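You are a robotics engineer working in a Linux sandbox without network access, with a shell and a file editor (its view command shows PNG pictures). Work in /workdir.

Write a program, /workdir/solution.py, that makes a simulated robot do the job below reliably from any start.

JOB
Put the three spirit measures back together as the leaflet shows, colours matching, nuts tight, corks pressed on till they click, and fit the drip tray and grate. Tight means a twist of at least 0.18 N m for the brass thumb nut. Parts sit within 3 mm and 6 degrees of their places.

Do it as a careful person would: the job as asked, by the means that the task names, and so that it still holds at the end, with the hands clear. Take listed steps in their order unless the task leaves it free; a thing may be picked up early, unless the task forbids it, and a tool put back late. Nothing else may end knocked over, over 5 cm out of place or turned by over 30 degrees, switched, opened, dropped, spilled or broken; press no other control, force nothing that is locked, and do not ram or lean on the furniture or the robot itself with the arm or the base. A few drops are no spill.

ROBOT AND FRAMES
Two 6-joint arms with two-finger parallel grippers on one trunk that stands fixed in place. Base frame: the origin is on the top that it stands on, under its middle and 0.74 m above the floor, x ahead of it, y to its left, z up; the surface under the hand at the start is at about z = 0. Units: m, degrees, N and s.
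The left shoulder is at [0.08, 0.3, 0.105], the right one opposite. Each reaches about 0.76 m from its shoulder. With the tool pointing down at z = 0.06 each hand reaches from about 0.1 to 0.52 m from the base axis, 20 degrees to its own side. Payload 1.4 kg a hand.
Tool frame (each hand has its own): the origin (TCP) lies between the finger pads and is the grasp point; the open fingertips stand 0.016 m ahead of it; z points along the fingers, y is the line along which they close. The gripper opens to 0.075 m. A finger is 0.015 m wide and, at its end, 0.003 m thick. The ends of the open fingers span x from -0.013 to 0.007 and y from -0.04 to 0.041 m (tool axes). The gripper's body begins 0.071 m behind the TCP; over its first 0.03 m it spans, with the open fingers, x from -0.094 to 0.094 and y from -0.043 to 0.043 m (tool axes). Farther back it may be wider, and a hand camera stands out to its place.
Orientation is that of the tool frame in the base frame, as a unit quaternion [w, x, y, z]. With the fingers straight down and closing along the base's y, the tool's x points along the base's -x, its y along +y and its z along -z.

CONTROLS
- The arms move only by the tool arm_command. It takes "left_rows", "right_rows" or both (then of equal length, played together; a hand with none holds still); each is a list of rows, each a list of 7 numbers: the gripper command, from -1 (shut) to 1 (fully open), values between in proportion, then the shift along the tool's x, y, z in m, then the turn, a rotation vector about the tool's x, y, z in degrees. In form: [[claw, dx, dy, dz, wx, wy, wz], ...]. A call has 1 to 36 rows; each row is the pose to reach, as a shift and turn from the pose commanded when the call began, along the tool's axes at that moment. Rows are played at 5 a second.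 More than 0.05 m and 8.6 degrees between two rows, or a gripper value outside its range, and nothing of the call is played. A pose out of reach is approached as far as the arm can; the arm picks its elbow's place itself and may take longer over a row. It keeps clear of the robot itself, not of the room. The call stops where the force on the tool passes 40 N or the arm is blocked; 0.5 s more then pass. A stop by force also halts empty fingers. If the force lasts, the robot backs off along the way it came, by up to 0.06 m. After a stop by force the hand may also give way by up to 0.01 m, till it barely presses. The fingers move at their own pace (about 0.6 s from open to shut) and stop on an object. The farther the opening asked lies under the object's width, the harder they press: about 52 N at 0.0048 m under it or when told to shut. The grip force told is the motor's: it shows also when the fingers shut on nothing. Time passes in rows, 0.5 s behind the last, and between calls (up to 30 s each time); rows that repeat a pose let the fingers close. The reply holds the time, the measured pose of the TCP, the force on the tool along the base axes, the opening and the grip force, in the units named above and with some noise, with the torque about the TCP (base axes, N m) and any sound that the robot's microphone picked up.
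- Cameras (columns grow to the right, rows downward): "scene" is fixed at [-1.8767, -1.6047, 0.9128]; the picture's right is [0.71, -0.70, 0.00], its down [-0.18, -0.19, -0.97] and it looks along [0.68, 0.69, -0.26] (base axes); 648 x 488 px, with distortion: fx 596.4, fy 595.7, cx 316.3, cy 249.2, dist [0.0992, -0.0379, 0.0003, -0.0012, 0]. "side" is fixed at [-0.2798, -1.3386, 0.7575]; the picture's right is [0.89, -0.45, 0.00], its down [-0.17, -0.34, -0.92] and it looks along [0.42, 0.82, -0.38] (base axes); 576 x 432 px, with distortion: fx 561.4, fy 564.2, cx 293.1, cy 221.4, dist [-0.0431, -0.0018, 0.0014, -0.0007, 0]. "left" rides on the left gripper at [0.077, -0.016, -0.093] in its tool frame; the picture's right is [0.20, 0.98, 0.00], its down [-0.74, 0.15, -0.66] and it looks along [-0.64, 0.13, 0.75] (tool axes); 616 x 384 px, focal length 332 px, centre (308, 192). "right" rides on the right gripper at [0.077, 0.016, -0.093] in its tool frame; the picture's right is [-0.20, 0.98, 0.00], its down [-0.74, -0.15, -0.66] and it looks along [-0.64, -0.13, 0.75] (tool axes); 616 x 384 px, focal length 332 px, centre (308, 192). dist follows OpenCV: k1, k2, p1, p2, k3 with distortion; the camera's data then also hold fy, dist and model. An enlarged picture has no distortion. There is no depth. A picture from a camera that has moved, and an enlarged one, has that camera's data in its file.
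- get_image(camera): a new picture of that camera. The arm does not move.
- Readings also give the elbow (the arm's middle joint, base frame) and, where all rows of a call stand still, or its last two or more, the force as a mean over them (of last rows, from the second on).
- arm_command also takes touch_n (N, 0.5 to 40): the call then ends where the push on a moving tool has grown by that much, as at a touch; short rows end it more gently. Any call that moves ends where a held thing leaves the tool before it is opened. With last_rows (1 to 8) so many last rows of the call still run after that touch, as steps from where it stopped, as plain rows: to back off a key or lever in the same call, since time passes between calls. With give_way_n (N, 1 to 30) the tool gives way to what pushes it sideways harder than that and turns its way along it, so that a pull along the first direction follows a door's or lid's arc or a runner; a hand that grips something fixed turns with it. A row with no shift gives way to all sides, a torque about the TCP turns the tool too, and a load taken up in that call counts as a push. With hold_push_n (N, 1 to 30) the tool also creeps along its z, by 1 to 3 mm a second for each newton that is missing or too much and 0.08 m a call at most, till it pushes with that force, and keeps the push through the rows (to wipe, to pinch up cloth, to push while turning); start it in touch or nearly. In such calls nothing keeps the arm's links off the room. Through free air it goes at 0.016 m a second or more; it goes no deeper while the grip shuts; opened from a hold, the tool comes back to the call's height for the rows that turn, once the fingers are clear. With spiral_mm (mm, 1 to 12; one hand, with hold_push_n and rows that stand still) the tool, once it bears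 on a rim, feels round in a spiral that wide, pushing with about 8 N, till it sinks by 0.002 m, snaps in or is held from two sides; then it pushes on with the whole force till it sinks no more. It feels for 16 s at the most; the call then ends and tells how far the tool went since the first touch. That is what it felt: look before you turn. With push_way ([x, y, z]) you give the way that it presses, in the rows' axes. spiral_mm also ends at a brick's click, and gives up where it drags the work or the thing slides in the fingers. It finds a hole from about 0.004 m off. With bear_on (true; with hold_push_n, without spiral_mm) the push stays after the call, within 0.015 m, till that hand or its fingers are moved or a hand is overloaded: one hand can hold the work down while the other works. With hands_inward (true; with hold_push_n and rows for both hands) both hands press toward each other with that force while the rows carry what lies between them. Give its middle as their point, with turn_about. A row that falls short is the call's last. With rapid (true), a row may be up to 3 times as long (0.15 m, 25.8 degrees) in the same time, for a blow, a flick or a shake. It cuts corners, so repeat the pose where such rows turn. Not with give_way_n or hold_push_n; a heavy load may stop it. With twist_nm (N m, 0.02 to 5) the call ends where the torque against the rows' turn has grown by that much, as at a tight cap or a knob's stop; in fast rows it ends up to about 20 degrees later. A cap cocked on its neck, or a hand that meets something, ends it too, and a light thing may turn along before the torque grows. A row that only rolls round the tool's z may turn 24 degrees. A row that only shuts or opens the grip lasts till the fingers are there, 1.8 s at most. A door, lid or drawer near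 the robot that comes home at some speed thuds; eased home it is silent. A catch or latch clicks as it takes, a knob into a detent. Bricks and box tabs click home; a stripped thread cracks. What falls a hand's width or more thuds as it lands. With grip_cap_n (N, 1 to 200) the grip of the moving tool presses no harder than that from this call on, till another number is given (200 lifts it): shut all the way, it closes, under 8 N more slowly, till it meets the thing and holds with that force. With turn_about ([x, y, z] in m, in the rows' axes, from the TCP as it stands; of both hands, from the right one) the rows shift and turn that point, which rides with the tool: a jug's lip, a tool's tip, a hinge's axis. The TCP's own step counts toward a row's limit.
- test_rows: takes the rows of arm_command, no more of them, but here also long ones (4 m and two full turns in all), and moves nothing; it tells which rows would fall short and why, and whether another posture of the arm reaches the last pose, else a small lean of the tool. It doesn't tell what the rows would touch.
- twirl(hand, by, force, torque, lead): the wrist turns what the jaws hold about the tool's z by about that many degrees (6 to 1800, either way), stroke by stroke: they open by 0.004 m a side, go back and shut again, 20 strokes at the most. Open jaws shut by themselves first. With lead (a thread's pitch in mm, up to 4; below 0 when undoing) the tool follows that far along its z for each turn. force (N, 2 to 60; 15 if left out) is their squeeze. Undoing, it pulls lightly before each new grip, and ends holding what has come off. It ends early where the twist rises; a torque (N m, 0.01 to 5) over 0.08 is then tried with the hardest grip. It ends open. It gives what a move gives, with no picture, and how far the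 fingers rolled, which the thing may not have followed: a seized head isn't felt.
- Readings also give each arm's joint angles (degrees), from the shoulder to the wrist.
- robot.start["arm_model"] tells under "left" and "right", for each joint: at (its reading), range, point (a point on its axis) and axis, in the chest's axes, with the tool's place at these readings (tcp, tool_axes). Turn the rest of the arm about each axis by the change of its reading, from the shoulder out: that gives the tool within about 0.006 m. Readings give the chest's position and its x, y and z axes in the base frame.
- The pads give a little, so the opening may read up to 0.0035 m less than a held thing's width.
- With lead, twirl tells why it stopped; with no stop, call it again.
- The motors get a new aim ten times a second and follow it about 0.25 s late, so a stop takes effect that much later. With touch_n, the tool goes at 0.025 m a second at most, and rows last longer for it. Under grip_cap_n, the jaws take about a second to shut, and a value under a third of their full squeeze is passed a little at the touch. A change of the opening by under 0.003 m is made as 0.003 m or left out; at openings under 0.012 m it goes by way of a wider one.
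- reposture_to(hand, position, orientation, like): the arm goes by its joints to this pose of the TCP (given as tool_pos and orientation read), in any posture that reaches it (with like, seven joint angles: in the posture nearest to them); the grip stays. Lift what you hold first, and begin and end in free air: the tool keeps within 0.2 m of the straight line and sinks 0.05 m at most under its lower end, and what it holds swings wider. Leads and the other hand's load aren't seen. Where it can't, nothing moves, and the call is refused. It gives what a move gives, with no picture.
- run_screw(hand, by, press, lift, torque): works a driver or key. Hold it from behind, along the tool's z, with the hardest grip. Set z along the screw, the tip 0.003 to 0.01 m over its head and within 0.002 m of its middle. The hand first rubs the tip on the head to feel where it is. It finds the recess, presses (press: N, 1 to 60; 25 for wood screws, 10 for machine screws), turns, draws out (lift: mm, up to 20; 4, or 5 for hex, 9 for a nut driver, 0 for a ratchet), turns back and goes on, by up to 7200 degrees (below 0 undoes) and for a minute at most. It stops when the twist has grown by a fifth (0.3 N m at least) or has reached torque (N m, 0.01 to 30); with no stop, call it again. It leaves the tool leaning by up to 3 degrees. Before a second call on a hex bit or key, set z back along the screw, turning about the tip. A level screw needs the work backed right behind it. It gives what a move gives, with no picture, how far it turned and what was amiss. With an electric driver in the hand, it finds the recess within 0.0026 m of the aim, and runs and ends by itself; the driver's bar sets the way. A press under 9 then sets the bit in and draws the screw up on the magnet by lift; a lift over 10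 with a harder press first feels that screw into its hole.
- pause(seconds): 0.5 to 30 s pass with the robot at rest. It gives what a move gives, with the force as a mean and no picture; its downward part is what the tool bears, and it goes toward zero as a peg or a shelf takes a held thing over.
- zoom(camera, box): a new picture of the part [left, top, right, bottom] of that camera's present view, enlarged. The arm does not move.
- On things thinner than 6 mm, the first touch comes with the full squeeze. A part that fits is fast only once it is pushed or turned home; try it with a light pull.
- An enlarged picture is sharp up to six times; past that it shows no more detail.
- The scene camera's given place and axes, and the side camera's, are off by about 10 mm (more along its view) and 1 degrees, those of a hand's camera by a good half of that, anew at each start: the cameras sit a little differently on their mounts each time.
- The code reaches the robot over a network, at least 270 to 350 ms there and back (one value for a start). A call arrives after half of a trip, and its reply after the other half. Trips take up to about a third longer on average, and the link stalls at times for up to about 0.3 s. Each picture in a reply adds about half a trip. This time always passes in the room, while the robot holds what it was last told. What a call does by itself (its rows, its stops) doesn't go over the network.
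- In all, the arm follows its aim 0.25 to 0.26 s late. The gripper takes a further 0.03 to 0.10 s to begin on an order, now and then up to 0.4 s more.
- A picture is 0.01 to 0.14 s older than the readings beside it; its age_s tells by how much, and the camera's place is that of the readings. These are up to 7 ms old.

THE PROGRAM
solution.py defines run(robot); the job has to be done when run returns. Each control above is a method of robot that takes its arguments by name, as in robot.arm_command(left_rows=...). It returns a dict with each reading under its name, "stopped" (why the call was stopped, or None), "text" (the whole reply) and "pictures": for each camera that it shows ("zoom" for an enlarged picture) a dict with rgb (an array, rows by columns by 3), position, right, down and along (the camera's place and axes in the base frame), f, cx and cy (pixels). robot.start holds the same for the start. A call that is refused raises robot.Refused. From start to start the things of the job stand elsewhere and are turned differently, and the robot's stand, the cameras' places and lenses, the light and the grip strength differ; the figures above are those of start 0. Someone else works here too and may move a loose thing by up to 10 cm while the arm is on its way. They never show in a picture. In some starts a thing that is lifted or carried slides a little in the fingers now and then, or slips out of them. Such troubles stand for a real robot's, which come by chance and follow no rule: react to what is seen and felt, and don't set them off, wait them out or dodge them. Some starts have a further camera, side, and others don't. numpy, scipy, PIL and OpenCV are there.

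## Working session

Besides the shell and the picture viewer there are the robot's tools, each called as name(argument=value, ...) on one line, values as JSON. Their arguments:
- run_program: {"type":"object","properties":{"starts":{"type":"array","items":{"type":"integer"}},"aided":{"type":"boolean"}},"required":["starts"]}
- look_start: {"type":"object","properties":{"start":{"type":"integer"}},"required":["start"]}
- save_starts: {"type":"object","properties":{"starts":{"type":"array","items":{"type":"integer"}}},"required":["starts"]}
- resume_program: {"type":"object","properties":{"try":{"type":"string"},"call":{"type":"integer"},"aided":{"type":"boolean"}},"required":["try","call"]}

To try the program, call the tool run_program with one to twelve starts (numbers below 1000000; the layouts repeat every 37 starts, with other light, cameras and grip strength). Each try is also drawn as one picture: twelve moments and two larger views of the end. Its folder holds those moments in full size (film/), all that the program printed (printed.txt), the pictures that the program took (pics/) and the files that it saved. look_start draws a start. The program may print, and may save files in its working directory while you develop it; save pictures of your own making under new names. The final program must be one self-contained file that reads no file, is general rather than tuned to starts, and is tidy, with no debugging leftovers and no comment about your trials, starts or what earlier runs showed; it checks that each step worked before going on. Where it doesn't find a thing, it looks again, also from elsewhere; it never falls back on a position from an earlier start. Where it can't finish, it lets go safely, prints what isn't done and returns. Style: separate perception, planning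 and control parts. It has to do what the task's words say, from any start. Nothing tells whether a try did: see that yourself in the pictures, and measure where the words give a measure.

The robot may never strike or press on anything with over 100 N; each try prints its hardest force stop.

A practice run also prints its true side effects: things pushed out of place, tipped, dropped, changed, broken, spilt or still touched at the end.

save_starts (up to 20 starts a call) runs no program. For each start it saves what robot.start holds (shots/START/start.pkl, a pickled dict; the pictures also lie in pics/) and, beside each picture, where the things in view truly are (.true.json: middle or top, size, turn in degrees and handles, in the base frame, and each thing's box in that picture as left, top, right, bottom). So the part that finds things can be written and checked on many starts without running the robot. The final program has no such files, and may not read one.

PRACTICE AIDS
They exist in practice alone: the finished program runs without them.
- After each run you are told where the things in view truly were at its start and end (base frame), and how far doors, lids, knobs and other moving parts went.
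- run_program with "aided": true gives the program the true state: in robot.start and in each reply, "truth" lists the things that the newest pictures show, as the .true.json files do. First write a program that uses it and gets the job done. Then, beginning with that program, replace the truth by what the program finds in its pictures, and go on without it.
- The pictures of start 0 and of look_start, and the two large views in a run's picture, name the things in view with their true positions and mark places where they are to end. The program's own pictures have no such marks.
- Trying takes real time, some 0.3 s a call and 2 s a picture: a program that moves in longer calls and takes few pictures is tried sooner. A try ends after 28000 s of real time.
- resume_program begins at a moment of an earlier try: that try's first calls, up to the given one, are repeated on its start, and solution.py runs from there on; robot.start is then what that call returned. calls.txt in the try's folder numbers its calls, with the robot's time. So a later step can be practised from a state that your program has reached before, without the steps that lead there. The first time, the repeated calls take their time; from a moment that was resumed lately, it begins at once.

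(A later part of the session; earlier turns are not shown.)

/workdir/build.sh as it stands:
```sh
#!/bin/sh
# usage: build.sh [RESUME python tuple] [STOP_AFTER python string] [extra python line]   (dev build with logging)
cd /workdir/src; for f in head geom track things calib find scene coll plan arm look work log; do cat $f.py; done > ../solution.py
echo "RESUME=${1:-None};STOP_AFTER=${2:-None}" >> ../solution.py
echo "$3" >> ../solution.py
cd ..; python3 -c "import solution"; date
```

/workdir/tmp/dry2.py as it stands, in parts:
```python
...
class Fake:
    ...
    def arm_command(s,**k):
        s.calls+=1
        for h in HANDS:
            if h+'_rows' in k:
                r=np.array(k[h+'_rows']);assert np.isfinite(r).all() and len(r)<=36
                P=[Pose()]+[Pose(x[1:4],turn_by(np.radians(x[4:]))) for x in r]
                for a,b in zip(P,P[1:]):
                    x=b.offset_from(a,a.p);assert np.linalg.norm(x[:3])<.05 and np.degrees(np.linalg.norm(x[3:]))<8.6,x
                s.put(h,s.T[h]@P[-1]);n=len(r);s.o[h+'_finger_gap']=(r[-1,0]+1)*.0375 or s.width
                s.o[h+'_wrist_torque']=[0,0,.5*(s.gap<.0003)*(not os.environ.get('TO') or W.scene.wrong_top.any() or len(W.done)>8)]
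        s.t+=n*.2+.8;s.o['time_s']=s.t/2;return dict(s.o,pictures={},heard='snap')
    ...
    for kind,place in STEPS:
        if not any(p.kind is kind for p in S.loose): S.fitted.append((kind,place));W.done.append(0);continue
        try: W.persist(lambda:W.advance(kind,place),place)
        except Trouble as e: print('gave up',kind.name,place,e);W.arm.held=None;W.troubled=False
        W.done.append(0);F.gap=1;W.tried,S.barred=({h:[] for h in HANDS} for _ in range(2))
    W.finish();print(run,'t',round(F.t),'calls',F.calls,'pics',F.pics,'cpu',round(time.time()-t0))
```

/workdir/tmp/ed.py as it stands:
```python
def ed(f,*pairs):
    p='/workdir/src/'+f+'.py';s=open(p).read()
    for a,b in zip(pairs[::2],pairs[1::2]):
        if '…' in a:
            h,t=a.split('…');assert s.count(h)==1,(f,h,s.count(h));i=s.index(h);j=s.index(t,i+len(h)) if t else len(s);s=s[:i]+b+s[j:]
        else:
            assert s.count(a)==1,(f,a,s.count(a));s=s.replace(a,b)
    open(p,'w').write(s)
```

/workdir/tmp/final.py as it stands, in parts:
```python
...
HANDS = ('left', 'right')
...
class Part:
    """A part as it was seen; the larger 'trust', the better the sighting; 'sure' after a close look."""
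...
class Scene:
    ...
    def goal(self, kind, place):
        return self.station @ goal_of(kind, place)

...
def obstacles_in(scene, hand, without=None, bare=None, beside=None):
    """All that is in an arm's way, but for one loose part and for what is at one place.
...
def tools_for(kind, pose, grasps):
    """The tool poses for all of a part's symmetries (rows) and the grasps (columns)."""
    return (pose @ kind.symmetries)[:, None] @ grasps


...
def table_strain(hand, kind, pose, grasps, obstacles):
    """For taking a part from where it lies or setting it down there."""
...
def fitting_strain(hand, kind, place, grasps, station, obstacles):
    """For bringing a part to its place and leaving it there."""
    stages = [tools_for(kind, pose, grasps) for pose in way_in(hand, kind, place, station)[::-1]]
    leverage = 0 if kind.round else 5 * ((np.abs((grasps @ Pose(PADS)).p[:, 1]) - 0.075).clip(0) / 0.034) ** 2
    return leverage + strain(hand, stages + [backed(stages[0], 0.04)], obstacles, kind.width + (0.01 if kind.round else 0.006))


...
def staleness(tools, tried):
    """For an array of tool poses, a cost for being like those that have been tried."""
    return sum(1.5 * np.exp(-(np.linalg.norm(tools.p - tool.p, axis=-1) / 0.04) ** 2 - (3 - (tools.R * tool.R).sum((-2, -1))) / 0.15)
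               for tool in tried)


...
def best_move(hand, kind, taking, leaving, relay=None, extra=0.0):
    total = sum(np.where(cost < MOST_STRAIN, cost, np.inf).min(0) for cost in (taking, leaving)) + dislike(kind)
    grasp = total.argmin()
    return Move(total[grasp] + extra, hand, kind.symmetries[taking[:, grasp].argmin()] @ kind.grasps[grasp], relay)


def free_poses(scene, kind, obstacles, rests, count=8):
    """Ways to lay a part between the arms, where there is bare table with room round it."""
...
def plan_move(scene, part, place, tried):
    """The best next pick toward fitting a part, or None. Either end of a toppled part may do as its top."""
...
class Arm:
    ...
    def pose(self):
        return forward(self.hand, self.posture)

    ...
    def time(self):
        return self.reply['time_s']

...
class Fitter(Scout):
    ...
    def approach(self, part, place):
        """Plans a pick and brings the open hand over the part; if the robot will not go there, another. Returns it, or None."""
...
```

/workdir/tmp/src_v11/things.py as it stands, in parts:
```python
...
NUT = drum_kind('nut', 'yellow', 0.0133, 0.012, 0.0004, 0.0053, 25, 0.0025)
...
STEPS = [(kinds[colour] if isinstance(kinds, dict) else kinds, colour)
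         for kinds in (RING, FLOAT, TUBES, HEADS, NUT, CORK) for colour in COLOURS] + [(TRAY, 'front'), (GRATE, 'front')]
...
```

```bash
cd /workdir; ./build.sh; cd tmp; python3 - <<'E'
s=open('dry2.py').read()
s=s.replace("        if not any(p.kind is kind for p in S.loose):","        if kind.name not in os.environ['K'].split(',') or (kind is NUT and place!=[p for k,p in STEPS if k is NUT][0]) or not any(p.kind is kind for p in S.loose):")
s=s.replace("or len(W.done)>8)",")")
s=s.replace("        W.done.append(0);F.gap=1;","        print('did',kind.name,place,round(time.time()-t0),S.wrong_top);W.done.append(0);F.gap=1;")
open('dry3.py','w').write(s)
E
grep -n "^NUT\b\|^GRATE\|^TRAY\|^NUT =" ../src/things.py | cut -c1-100; ls ../runs | sed 's/.*start//' | sort -n | uniq | tr '\n' ' '
(K=nut OMP_NUM_THREADS=1 TO=1 timeout 70 python3 -u dry3.py 03 > d1.txt 2>&1 &) ; K=grate,tray,"drip tray" OMP_NUM_THREADS=1 timeout 45 python3 -u dry3.py 24 > d2.txt 2>&1; cat d1.txt d2.txt
```

```text
206:NUT = drum_kind('nut', 'yellow', 0.0133, 0.012, 0.0004, 0.0053, 25, 0.0025)
0 1 3 5 7 8 16 20 21 22 23 24 25 26 27 28 29 30 31 37 38 39 40 41 42 44 45 46 47 48 49 50 51 52 53 54 55 61 62 63 66 67 74 77 99 100 103 Traceback (most recent call last):
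  File "/workdir/tmp/dry3.py", line 65, in <module>
    try: W.persist(lambda:W.advance(kind,place),place)
         ~~~~~~~~~^^^^^^^^^^^^^^^^^^^^^^^^^^^^^^^^^^^^
  File "/workdir/src/work.py", line 479, in persist
    if attempt():
       ~~~~~~~^^
  File "/workdir/tmp/dry3.py", line 65, in <lambda>
    try: W.persist(lambda:W.advance(kind,place),place)
                          ~~~~~~~~~^^^^^^^^^^^^
  File "/workdir/src/work.py", line 491, in advance
    if not self.fit(kind, place):
           ~~~~~~~~^^^^^^^^^^^^^
  File "/workdir/src/work.py", line 306, in fit
    self.fetch(kind, place)
    ~~~~~~~~~~^^^^^^^^^^^^^
  File "/workdir/src/work.py", line 123, in fetch
    move = self.approach(part, place)
  File "/workdir/src/work.py", line 26, in approach
    move = plan_move(self.scene, part, place, self.tried)
  File "/workdir/src/plan.py", line 201, in plan_move
    move, end = min(moves, key=lambda pair: pair[0].cost)
                ~~~^^^^^^^^^^^^^^^^^^^^^^^^^^^^^^^^^^^^^^
ValueError: min() iterable argument is empty
did tray front 2 [0. 0. 0.]
did grate front 6 [0. 0. 0.]
24 t 155 calls 91 pics 31 cpu 6
did tray front 5 [0. 0. 0.]
did grate front 9 [0. 0. 0.]
24 t 185 calls 113 pics 34 cpu 9
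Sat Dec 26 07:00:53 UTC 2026
```

```bash
cd /workdir; sed -n 135,225p src/plan.py; grep -n "wrong_top" src/*.py; sed -n 195,210p src/things.py
```

```text
    if kind is RING:
        aslant = turn_by(0.42 * unit(np.cross(goal.p - ARM_BASE[hand], UP)))
        return [Pose(goal.p + (top + 0.02) * UP, aslant @ goal.R), goal.raised(top - 0.05), goal.raised(0.005)]
    return [goal.raised(top + 0.014), goal.raised(max(0.0, top - 0.06) if kind is FLOAT else 0.0)]


def fitting_strain(hand, kind, place, grasps, station, obstacles):
    """For bringing a part to its place and leaving it there."""
    stages = [tools_for(kind, pose, grasps) for pose in way_in(hand, kind, place, station)[::-1]]
    leverage = 0 if kind.round else 5 * ((np.abs((grasps @ Pose(PADS)).p[:, 1]) - 0.075).clip(0) / 0.034) ** 2
    return leverage + strain(hand, stages + [backed(stages[0], 0.04)], obstacles, kind.width + (0.01 if kind.round else 0.006))


def lean_of(grasps):
    return np.arctan2(-grasps.R[..., 2, 0], -grasps.R[..., 2, 2])


def dislike(kind):
    """For each grasp, how far its lean is from the one that serves that kind best."""
    best, weight = {RING: (-25, 2), CORK: (75, 1), TRAY: (0, 1), GRATE: (0, 1)}.get(kind, (25, 1))
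    return 0.6 * weight ** 2 * (1 - np.exp(-(wrap(lean_of(kind.grasps) - np.radians(best)) / (0.4 * weight)) ** 2))


def staleness(tools, tried):
    """For an array of tool poses, a cost for being like those that have been tried."""
    return sum(1.5 * np.exp(-(np.linalg.norm(tools.p - tool.p, axis=-1) / 0.04) ** 2 - (3 - (tools.R * tool.R).sum((-2, -1))) / 0.15)
               for tool in tried)


class Move:
    """One pick: the hand, the tool in the part's frame, and where the part is set down if not in its place."""

    def __init__(self, cost, hand, grasp, relay=None, cramped=False):
        self.cost, self.hand, self.grasp, self.relay, self.cramped = cost, hand, grasp, relay, cramped
        self.lift = CRAMPED_LIFT if cramped else LIFT


def best_move(hand, kind, taking, leaving, relay=None, extra=0.0):
    total = sum(np.where(cost < MOST_STRAIN, cost, np.inf).min(0) for cost in (taking, leaving)) + dislike(kind)
    grasp = total.argmin()
    return Move(total[grasp] + extra, hand, kind.symmetries[taking[:, grasp].argmin()] @ kind.grasps[grasp], relay)


def free_poses(scene, kind, obstacles, rests, count=8):
    """Ways to lay a part between the arms, where there is bare table with room round it."""
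    points = np.mgrid[0.12:0.52:0.02, -0.34:0.35:0.02, 0.02:0.03].reshape(3, -1).T
    ground = scene.room.ground
    room = obstacles.distance(points * (1, 1, 0.3)).clip(None, 0.08) - kind.half_size.min()
    merit = room - 0.12 * np.linalg.norm((points[:, :2] - (0.3, 0)) * (0.6, 1), axis=1)
    merit[(room < 0.02) | ~ndimage.binary_closing(ground.bare, disc(3))[ground.cells(points)]] = -np.inf
    ways = ways_to_rest(kind) if kind.round else [(kind.rests[0], yaw) for yaw in np.arange(6) * np.pi / 6]
    poses = []
    for _ in range(count):
        if np.isfinite(merit.max()):
            spot = points[merit.argmax()]
            poses += [resting(rest, spot, yaw) for rest, yaw in ways if any(rest is wanted for wanted in rests)]
            merit[np.linalg.norm(points - spot, axis=1) < 0.06] = -np.inf
    return [pose for pose in poses if obstacles.distance(pose @ kind.hull + 0.005 * UP).min() > 0.012]


def plan_move(scene, part, place, tried):
    """The best next pick toward fitting a part, or None. Either end of a toppled part may do as its top."""
    ends = [Pose()] + [part.kind.turned_over] * (part.kind.reversible and not part.upright)
    if part.kind is NUT:
        ends = [end for end in ends if (part.pose @ end).R[:, 2] @ scene.wrong_top < 0.5]
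    moves = [(best_pick(scene, part, part.pose @ end, place, tried), end) for end in ends]
    move, end = min(moves, key=lambda pair: pair[0].cost)
    part.pose = part.pose @ end
    return move if np.isfinite(move.cost) else None


def cramped_move(hand, kind, pose, obstacles, tried):
    """The best pick, slanted if need be, that gets a part out of a tight spot. It is left open where to."""
    tools, widths = slanted_tools(kind, pose)
    cost = strain(hand, [tools, backed(tools, STAND_OFF), tools.raised(CRAMPED_LIFT)], obstacles, widths + FINGER_ROOM, 0.5)
    cost += 20 * slant_of(tools) ** 2 + staleness(tools, tried)
    possible = np.isfinite(cost)
    cost[possible] += 2.5 * hiding(hand, tools[possible], pose @ kind.middle, obstacles)
    return Move(cost.min() + CRAMPED_COST, hand, pose.inv() @ tools[cost.argmin()], cramped=True)


def best_pick(scene, part, pose, place, tried):
    """For a part in that pose: straight to its place, or to where it can be taken anew."""
    kind, grasps, loose = part.kind, part.kind.grasps, part in scene.loose
    bare = place if not loose else 'front' if scene.on_station(part.middle) else None
    table = {hand: obstacles_in(scene, hand, part, bare) for hand in HANDS}
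    lying = pose.raised(0.003 if scene.on_station(part.middle) else -(pose @ kind.hull)[:, 2].min())
    taking = {hand: table_strain(hand, kind, lying, grasps, table[hand]) + staleness(tools_for(kind, lying, grasps), tried[hand])
              for hand in HANDS}
    fitting = {hand: fitting_strain(hand, kind, place, grasps, scene.station, obstacles_in(scene, hand, part, place))
               for hand in HANDS}
src/plan.py:199:        ends = [end for end in ends if (part.pose @ end).R[:, 2] @ scene.wrong_top < 0.5]
src/scene.py:33:        self.wrong_top = np.zeros(3)    # where the face of a nut on its edge looks that is not to be on top
src/work.py:395:        scene.wrong_top = scene.loose[-1].pose.R[:, 2]
            shape.line((-0.021, y + side * 0.0019, GRATE_LEGS), (0.021, y + side * 0.0019, GRATE_LEGS), step=0.003)
    return long_kind('grate', shape, (0.0233, end), 0.026, [((0, 0.0426, 0.021), np.pi / 2)], 0.0158)


SPIGOT, TRAY_FLOOR, GRATE_LEGS = 0.007, 0.0034, 0.01
NUT_REST, CORK_GAP = 0.008, 0.0053      # a loose nut over its head; a pressed cork over its nut
PITCH = 0.00125
BAND = (0.0112, 0.0158)         # of a tube, from either end
LEANS = np.radians(np.arange(-175, 181, 5))
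RING = drum_kind('ring', 'orange', 0.02205, 0.008, 0.0005, 0.0157, 8, 0.001)
FLOAT = drum_kind('float', 'blue', 0.0105, 0.0171, 0.0006, 0.00585, 25, 0.003)
NUT = drum_kind('nut', 'yellow', 0.0133, 0.012, 0.0004, 0.0053, 25, 0.0025)
TUBES = {colour: tube_kind(colour, height) for colour, height in zip(COLOURS, (0.055, 0.069, 0.089))}
HEADS = {colour: head_kind(colour) for colour in COLOURS}
CORK, TRAY, GRATE = cork_kind(), tray_kind(), grate_kind()
NEEDED = {**dict.fromkeys((RING, FLOAT, NUT, CORK), 3), **dict.fromkeys((*TUBES.values(), *HEADS.values(), TRAY, GRATE), 1)}
```

```bash
cd /workdir; grep -n "reversible\|turned_over\|def upright\|rests" src/things.py src/find.py src/scene.py| cut -c1-190; grep -n "def drum_kind" -A16 src/things.py; grep -n "def upright" -A4 src/*.py; grep -n "def at_rest" -A14 src/*.py; grep -n "def ways_to_rest" -A8 src/plan.py; grep -n "def plan_laying" -A16 src/plan.py
```

```text
src/things.py:93:    grasps are tool poses in that frame, symmetries the poses in which the part looks the same, and rests the
src/things.py:96:    def __init__(self, name, colour, shape, half_size, height, width, squeeze, grasps, symmetries, rests):
src/things.py:98:        self.width, self.squeeze, self.rests = width, squeeze, rests
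src/things.py:101:        self.reversible = self.round and len(rests) == 2
src/things.py:102:        self.turned_over = Pose((0, 0, height), about(1, np.pi))
src/things.py:124:def round_kind(name, colour, profile, rings, squeeze, hold, floor, depth=0.009, reversible=True, more_grasps=()):
src/things.py:127:    turned_over = Pose((0, 0, height), about(1, np.pi))
src/things.py:129:    rests = [Pose(), Pose((-height / 2, 0, radius), about(1, np.pi / 2))] + [turned_over] * (not reversible)
src/things.py:131:                spins, rests)
src/things.py:151:    return round_kind(colour + ' head', colour, profile, rings, 30, 0.0135, 0.005, reversible=False)
src/things.py:158:    return round_kind('cork', 'tan', profile, rings, 200, 0.011, 0.002, reversible=False, more_grasps=by_ends)
src/things.py:165:    rests = [Pose(), Pose((-height / 2, 0, half_size[0]), about(1, np.pi / 2))]
src/things.py:166:    return Kind(name, None, shape, half_size, height, 0.003, 200, grasps, [Pose(), Pose(R=about(2, np.pi))], rests)
src/find.py:60:    def upright(self):
src/find.py:65:        rest = max(self.kind.rests, key=lambda rest: -abs(rest.R[2, 2] - self.pose.R[2, 2]))
src/find.py:100:    lying = [(rest, np.arange(0, 2 * np.pi, step) if abs(rest.R[2, 2]) < 0.5 else [0.0]) for rest in kind.rests]
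src/find.py:193:            return [seek_long([picture], kind, pose, LONG_RESTING) for pose in poses[:1 if rest is kind.rests[0] else 2]]
src/find.py:198:    options = [option for kind in kinds for option in attempts(kind, kind.rests[kind is CORK])]
src/find.py:200:        options += [option for kind in kinds for rest in kind.rests if rest is not kind.rests[kind is CORK]
src/find.py:243:                    usual = rest is kind.rests[kind is CORK]
src/find.py:263:            options += [fit_part(picture, kind, resting_at(picture, pixel, kind, kind.rests[1], yaw), 0.03, turns=range(-25, 26, 10))
src/find.py:354:            poses = [resting(kind.rests[1], slab.p, heading_of(slab.R[:, 0]) + turn) for turn in (0, np.pi)]
134:def drum_kind(name, colour, radius, height, chamfer, hole, squeeze, floor):
135-    low, high = chamfer, height - chamfer
136-    rings = [(radius, low, 1), (radius, high, 1), (radius - chamfer, height, 0.4), (radius - chamfer, 0, 0.4),
137-             (hole, height, 1), (hole, 0, 1)]
138-    profile = [(radius - chamfer, 0), (radius, low), (radius, high), (radius - chamfer, height)]
139-    return round_kind(name, colour, profile, rings, squeeze, height / 2, floor)
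140-
141-
142-def tube_kind(colour, height):
143-    radius = 0.01955
144-    rings = [(radius, z, weight) for edge, weight in ((0, 0.3), (BAND[0], 1), (BAND[1], 1)) for z in (edge, height - edge)]
145-    return round_kind(colour + ' tube', colour, [(radius, 0), (radius, height)], rings, 20, height - 0.028, 0.01, depth=0.005)
146-
147-
148-def head_kind(colour):
149-    profile = [(0.015, 0), (0.015, 0.002), (0.0152, 0.004), (0.0152, 0.0075), (0.02145, 0.0075), (0.02145, 0.0194), (0.0209, 0.02)]
150-    rings = [(0.02145, 0.0075, 1), (0.02145, 0.0194, 1), (0.0209, 0.02, 0.4), (0.00555, 0.02, 1), (0.0145, 0, 0.3)]
src/find.py:60:    def upright(self):
src/find.py-61-        return abs(self.pose.R[2, 2]) > 0.7
src/find.py-62-
src/find.py-63-    def at_rest(self):
src/find.py-64-        """The same part in the nearest way of resting on a level top."""
src/find.py:63:    def at_rest(self):
src/find.py-64-        """The same part in the nearest way of resting on a level top."""
src/find.py-65-        rest = max(self.kind.rests, key=lambda rest: -abs(rest.R[2, 2] - self.pose.R[2, 2]))
src/find.py-66-        if not self.upright:
src/find.py-67-            yaw = heading_of(self.pose.R[:, 2])
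src/find.py-68-        else:
src/find.py-69-            yaw = 0.0 if self.kind.round else heading_of(self.pose.R[:, 0])
src/find.py-70-        R = about(2, yaw) @ rest.R
src/find.py-71-        return Part(self.kind, Pose(self.middle - R @ self.kind.middle, R), self.trust)
src/find.py-72-
src/find.py-73-
src/find.py-74-def relatives(kind):
src/find.py-75-    """The kinds that this one may be mistaken for from afar."""
src/find.py-76-    if kind in TUBES.values():
src/find.py-77-        return list(TUBES.values())
284:def plan_laying(hand, held, poses, obstacles):
285-    """The tool's pose that lays the held part in the handiest of these poses, or None."""
286-    options = [laying(hand, held.kind, held.pose.inv(), pose, obstacles) for pose in poses]
287-    cost, tool = min(options, key=lambda option: option[0], default=(np.inf, None))
288-    return tool if np.isfinite(cost) else None
289-
290-
291-def plan_stroke(scene, place):
292-    """The hand that can turn a nut farthest at one go, and its tool's poses on the way, in the nut's frame."""
293-    goal, options = scene.goal(NUT, place), []
294-    for hand, lean in itertools.product(HANDS, np.radians([35, 40, 45, 50])):
295-        turns = heading_of(goal.R.T @ (goal.p - ARM_BASE[hand])) + STROKE_STEP * np.arange(44, -45, -1)
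296-        grasps = Pose(np.zeros((len(turns), 3)), about(2, turns)) @ grasp_at((0, 0, 0), 0, lean, 0)
297-        stages = [(goal @ grasps).raised(height) for height in (0.003, 0.012)]
298-        runs, count = ndimage.label(strain(hand, stages, obstacles_in(scene, hand, bare=place), NUT.width + RELEASE_ROOM) < 2)
299-        options += [(np.sum(runs == run) - 5 * lean, hand, grasps[runs == run]) for run in range(1, count + 1)]
300-    return max(options, key=lambda option: option[0], default=(0, None, []))[1:]
```

```bash
cd /workdir; sed -n 225,283p src/plan.py
```

```text
               for hand in HANDS}
    moves = [best_move(hand, kind, taking[hand], fitting[hand]) for hand in HANDS]
    if not loose or min(move.cost for move in moves) < RELAY_COST + 1:
        return min(moves, key=lambda move: move.cost)
    cramped = []
    if min(cost.min() for cost in taking.values()) > CRAMPED_COST or np.isinf([move.cost for move in moves]).all():
        cramped = [move for move in (cramped_move(hand, kind, lying, table[hand], tried[hand]) for hand in HANDS)
                   if move.cost < 2 * MOST_STRAIN]
    rests = kind.rests[:1] if kind is not CORK and pose.R[2, 2] > 0.7 else kind.rests
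    for relay in free_poses(scene, kind, table['left'], rests):
        there = {hand: table_strain(hand, kind, relay, grasps, table[hand]) for hand in HANDS}
        onward = min(best_move(hand, kind, there[hand], fitting[hand]).cost for hand in HANDS)
        onward = RELAY_COST + min(onward, 30 + 10 * np.linalg.norm(relay.p - scene.station.p))
        moves += [best_move(hand, kind, taking[hand], there[hand], relay, onward) for hand in HANDS]
        if abs(relay.R[2, 2] - pose.R[2, 2]) < 0.5:
            moves += [Move(move.cost + onward + laying(move.hand, kind, move.grasp, relay, table[move.hand])[0],
                           move.hand, move.grasp, relay, True) for move in cramped]
    return min(moves, key=lambda move: move.cost)


def plan_nestling(scene, kind, place, level, spare):
    """A function that gives, for a stage of NESTLING, the tool's pose and the force with the point where it acts.

    The part is tipped onto its front corner nearer to the fingers; the force acts on what is lowest."""
    goal = scene.goal(kind, place)
    end = np.sign((goal.inv() @ level.p)[1])
    axes, corner = goal.R * (-1, end, -1), np.array([-1, end, 0]) * (*kind.half_size, 0)

    def stage(values, height):
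        shift, tipped, force, along = np.split(values, (2, 4, 7))
        turn = goal.R @ (-0.035 * end * tipped[1], -0.11 * tipped[0], 0)
        tool = level.nudged(np.r_[axes @ (*shift * spare, -height), turn], goal @ corner)
        return tool, axes @ force, level.inv() @ (goal @ (corner * (tipped[0], along[0], 0)))
    return stage


def plan_tipping(scene, part):
    """For a long part that stands on its edge: a hand, and the poses in which its shut fingertips push it back on its foot."""
    options, up = [], unit(part.pose.R[:, 2] * (1, 1, 0))
    for hand, along in itertools.product(HANDS, (0, 0.025, -0.025)):
        turn, lean = np.radians(np.mgrid[-180:180:15, -30:46:15].reshape(2, -1))
        edge = (part.middle + along * part.length) * (1, 1, 0) + (2 * part.kind.half_size[0] - 0.013) * UP
        tools = Pose(np.tile(edge, (len(lean), 1)), tool_axes(turn, lean)) @ Pose(-FINGER_TIP.mean(0))
        stages = [tools.shifted(out * up + high * UP) for out, high in ((0.03, 0.06), (0.03, 0), (-0.028, 0), (-0.028, 0.04))]
        obstacles = obstacles_in(scene, hand, part)
        cost = strain(hand, stages, obstacles, 0.0) + strain(hand, stages[:1], obstacles, FULL_OPENING) + lean ** 2 + (tools.R[:, :, 0] @ up) ** 2
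        options.append((cost.min(), hand, [stage[cost.argmin()] for stage in stages]))
    cost, hand, tools = min(options, key=lambda option: option[0])
    return (hand, tools) if np.isfinite(cost) else (None, None)


def laying(hand, kind, grasp, pose, obstacles):
    """The strain of laying a part down in that pose, and the tool's pose for it."""
    tools = tools_for(kind, pose, Pose.stack([grasp]))[:, 0]
    stages = [tools, backed(tools, 0.045), tools.raised(LIFT)]
    cost = strain(hand, stages, obstacles, kind.width_in(grasp) + RELEASE_ROOM, 0.5) + 20 * slant_of(tools) ** 2
    return cost.min(), tools[cost.argmin()]
```

```bash
cd /workdir/tmp; python3 - <<'E'
from ed import ed
ed('plan',"        ends = [end for end in ends if (part.pose @ end).R[:, 2] @ scene.wrong_top < 0.5]\n",
"        ends = [end for end in ends if (part.pose @ end).R[:, 2] @ scene.wrong_top < 0.5] or ends\n",
"def cramped_move(hand",'''def plan_turning(scene, nut, place, tried):
    """The best pick that takes a nut off its rod to stand it on its edge, or None."""
    moves = []
    for hand in HANDS:
        table = obstacles_in(scene, hand)
        taking = fitting_strain(hand, NUT, place, NUT.grasps, scene.station, obstacles_in(scene, hand, bare=place))
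        taking += staleness(tools_for(NUT, nut.pose, NUT.grasps), tried[hand])
        moves += [best_move(hand, NUT, taking, table_strain(hand, NUT, relay, NUT.grasps, table), relay)
                  for relay in free_poses(scene, NUT, table, NUT.rests[1:])]
    return min((move for move in moves if np.isfinite(move.cost)), key=lambda move: move.cost, default=None)


def cramped_move(hand''')
ed('work',"def approach(self, part, place):","def approach(self, part, place, plan=plan_move):",
"move = plan_move(self.scene, part, place, self.tried)","move = plan(self.scene, part, place, self.tried)",
"def retake(self, part, place):","def retake(self, part, place, plan=plan_move):",
"move = self.approach(level, place)","move = self.approach(level, place, plan)",
"self.retake(Part(NUT, scene.goal(NUT, place)), place)","self.retake(Part(NUT, scene.goal(NUT, place), 1.0), place, plan_turning)",
"        scene.wrong_top = scene.loose[-1].pose.R[:, 2]\n","        scene.wrong_top = scene.loose[-1].pose.R[:, 2] * (not scene.loose[-1].upright)\n")
E
cd ..; ./build.sh; cd tmp; sed -i 's/or W.scene.wrong_top.any())/or W.scene.wrong_top.any())/' dry3.py; grep -n "wrong_top" dry3.py | cut -c1-200
(K=nut V=1 OMP_NUM_THREADS=1 TO=1 timeout 30 python3 -u dry3.py 03 > d1.txt 2>&1 &) ; K=nut V=1 TO=1 OMP_NUM_THREADS=1 timeout 30 python3 -u dry3.py 24 > d2.txt 2>&1; grep -v "turned\|gap\|twist\|enter\|push" d1.txt | cut -c1-150 | head -50; echo; grep  "did\|gave\|move\|Error\|At " d2.txt | cut -c1-150 | head -20
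```

```text
24:                s.o[h+'_wrist_torque']=[0,0,.5*(s.gap<.0003)*(not os.environ.get('TO') or W.scene.wrong_top.any() )]
60:    F=Fake();F.gap=1;F.width=0;W=Fitter(F);W.scene=S;S.wrong_top=np.zeros(3);t0=time.time()
67:        print('did',kind.name,place,round(time.time()-t0),S.wrong_top);W.done.append(0);F.gap=1;W.tried,S.barred=({h:[] for h in HANDS} for _ in range(2))
   12 inspect nut -> nut [0.3119 0.0374 0.006 ] [0. 0. 1.] 0.8
   12 move nut right cost 0.55 lean 30.0 None False
   12 take nut right [0. 0. 0.] 0.8
   12 gripped 0.0266 0.0 [-0.0043 -0.0002  0.399 ]
   12 bring 0.4
   12   down 23.3 at 20.3 [-0.0009  0.0015] [ 0.2 -0.6 -0.2]
   12   down 8.0 at 5.0 [-0.0009  0.0014] [ 0.2 -0.6 -0.2]
   12 check nut red [0. 8. 0.] [0. 0. 8.] 0.8
   12 strokes right 142.5 35.0 28 28
   12 move nut left cost 0.99 lean 60.0 [0.2652 0.103  0.0133] False
   12 retake
   12 take nut left [0. 0. 0.] 0.8
   12 gripped 0.0266 0.0 [-0.0049 -0.0001  0.3995]
   12 laid [-0.0003  0.0001 -8.0004]
   12 inspect nut -> nut [0.26   0.1    0.0053] [-0.866 -0.5    0.   ] 0.8
   12 move nut left cost 1.11 lean 90.0 None False
   12 take nut left [0. 0. 0.] 0.8
   12 TROUBLE the pose is out of reach
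At 157 s the pose is out of reach.
   12 inspect nut -> nut [0.26   0.1    0.0053] [0.866 0.5   0.   ] 0.8
   12 move nut left cost 1.68 lean 65.0 None False
   12 take nut left [0. 0. 0.] 0.8
   12 gripped 0.0266 0.0 [-0.0049 -0.0003  0.3995]
   12 bring 0.3
   12   down 23.3 at 20.3 [-0.0001 -0.0002] [-0.3 -0.5 -0.6]
   12   down 8.0 at 5.0 [-0.0001 -0.0001] [-0.3 -0.5 -0.6]
   12 check nut red [0. 8. 0.] [0. 0. 8.] 0.8
   12 strokes right 142.5 35.0 28 28
did nut red 10 [-0.866 -0.5    0.   ]
03 t 491 calls 216 pics 42 cpu 10
   12 inspect nut -> nut [0.3074 0.0356 0.006 ] [0. 0. 1.] 0.8
   12 move nut left cost 0.57 lean 35.0 None False
   12 take nut left [0. 0. 0.] 0.8
   12 gripped 0.0266 0.0 [-0.0051 -0.0001  0.4   ]
   12 bring 0.3
   12   down 23.3 at 20.3 [-0.0003 -0.0001] [-0.3 -0.5 -0.6]
   12   down 8.0 at 5.0 [-0.0002 -0.0001] [-0.3 -0.5 -0.6]
   12 check nut red [0. 8. 0.] [0. 0. 8.] 0.8
   12 strokes right 142.5 35.0 28 28
   12 move nut left cost 0.97 lean 60.0 [0.237  0.0548 0.0133] False
   12 retake
   12 take nut left [0. 0. 0.] 0.8
   12 gripped 0.0266 0.0 [-0.0049 -0.0001  0.3995]
   12 laid [-0.0001 -0.0003 -8.0008]
   12 inspect nut -> nut [0.24   0.06   0.0053] [0.5   0.866 0.   ] 0.8
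   12 move nut left cost 1.26 lean 95.0 None False
   12 take nut left [0. 0. 0.] 0.8
   12 TROUBLE the pose is out of reach
At 159 s the pose is out of reach.
   12 inspect nut -> nut [0.24   0.06   0.0053] [-0.5   -0.866  0.   ] 0.8

   12 move nut right cost 1.4 lean 45.0 None False
   12 move nut left cost 0.99 lean 60.0 [0.3652 0.063  0.0133] False
   12 move nut left cost 1.11 lean 90.0 None False
At 154 s the pose is out of reach.
   12 move nut right cost 1.21 lean -60.0 None False
did nut red 9 [0.5   0.866 0.   ]
   12 move nut right cost 1.45 lean 45.0 None False
   12 move nut left cost 0.99 lean 60.0 [0.3652 0.063  0.0133] False
   12 move nut left cost 1.11 lean 90.0 None False
At 154 s the pose is out of reach.
   12 move nut right cost 1.24 lean 30.0 None False
did nut red 10 [0.5   0.866 0.   ]
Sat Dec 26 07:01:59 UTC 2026
```

```bash
cd /workdir; python3 final.py 140 | head -5; cp tmp/final.py solution.py; python3 -c "import solution; print('ok')"; grep -n "note(\|keep(\|truth\|open(" solution.py | head; for s in 37 39 41 42 44 61 67 77 100; do tail -1 runs/039_start$s/calls.txt | cut -c1-60; done; pkill -f dry; free -m
```

```text
undefined set()
3060 [(120, 83), (125, 47), (130, 20), (135, 4)]
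1012         return [fit_part(picture, kind, resting(rest, part.middle, yaw), 0.02 + kind.height / 4, turns=range(-40, 41, 10) if lying else (0,))
1824         cost = strain(hand, stages, obstacles, 0.0) + strain(hand, stages[:1], obstacles, FULL_OPENING) + lean ** 2 + (tools.R[:, :, 0] @ up) ** 2
ok
1516 2898.5 s arm_command
1554 2552.3 s arm_command
1492 2790.5 s arm_command
1436 2331.6 s arm_command
1580 2645.9 s arm_command
1734 3201.3 s arm_command
1500 2918.9 s arm_command
1543 2584.7 s arm_command
1835 3110.2 s arm_command
               total        used        free      shared  buff/cache   available
Mem:            3987         503        2811          13         954        3483
Swap:              0           0           0
```

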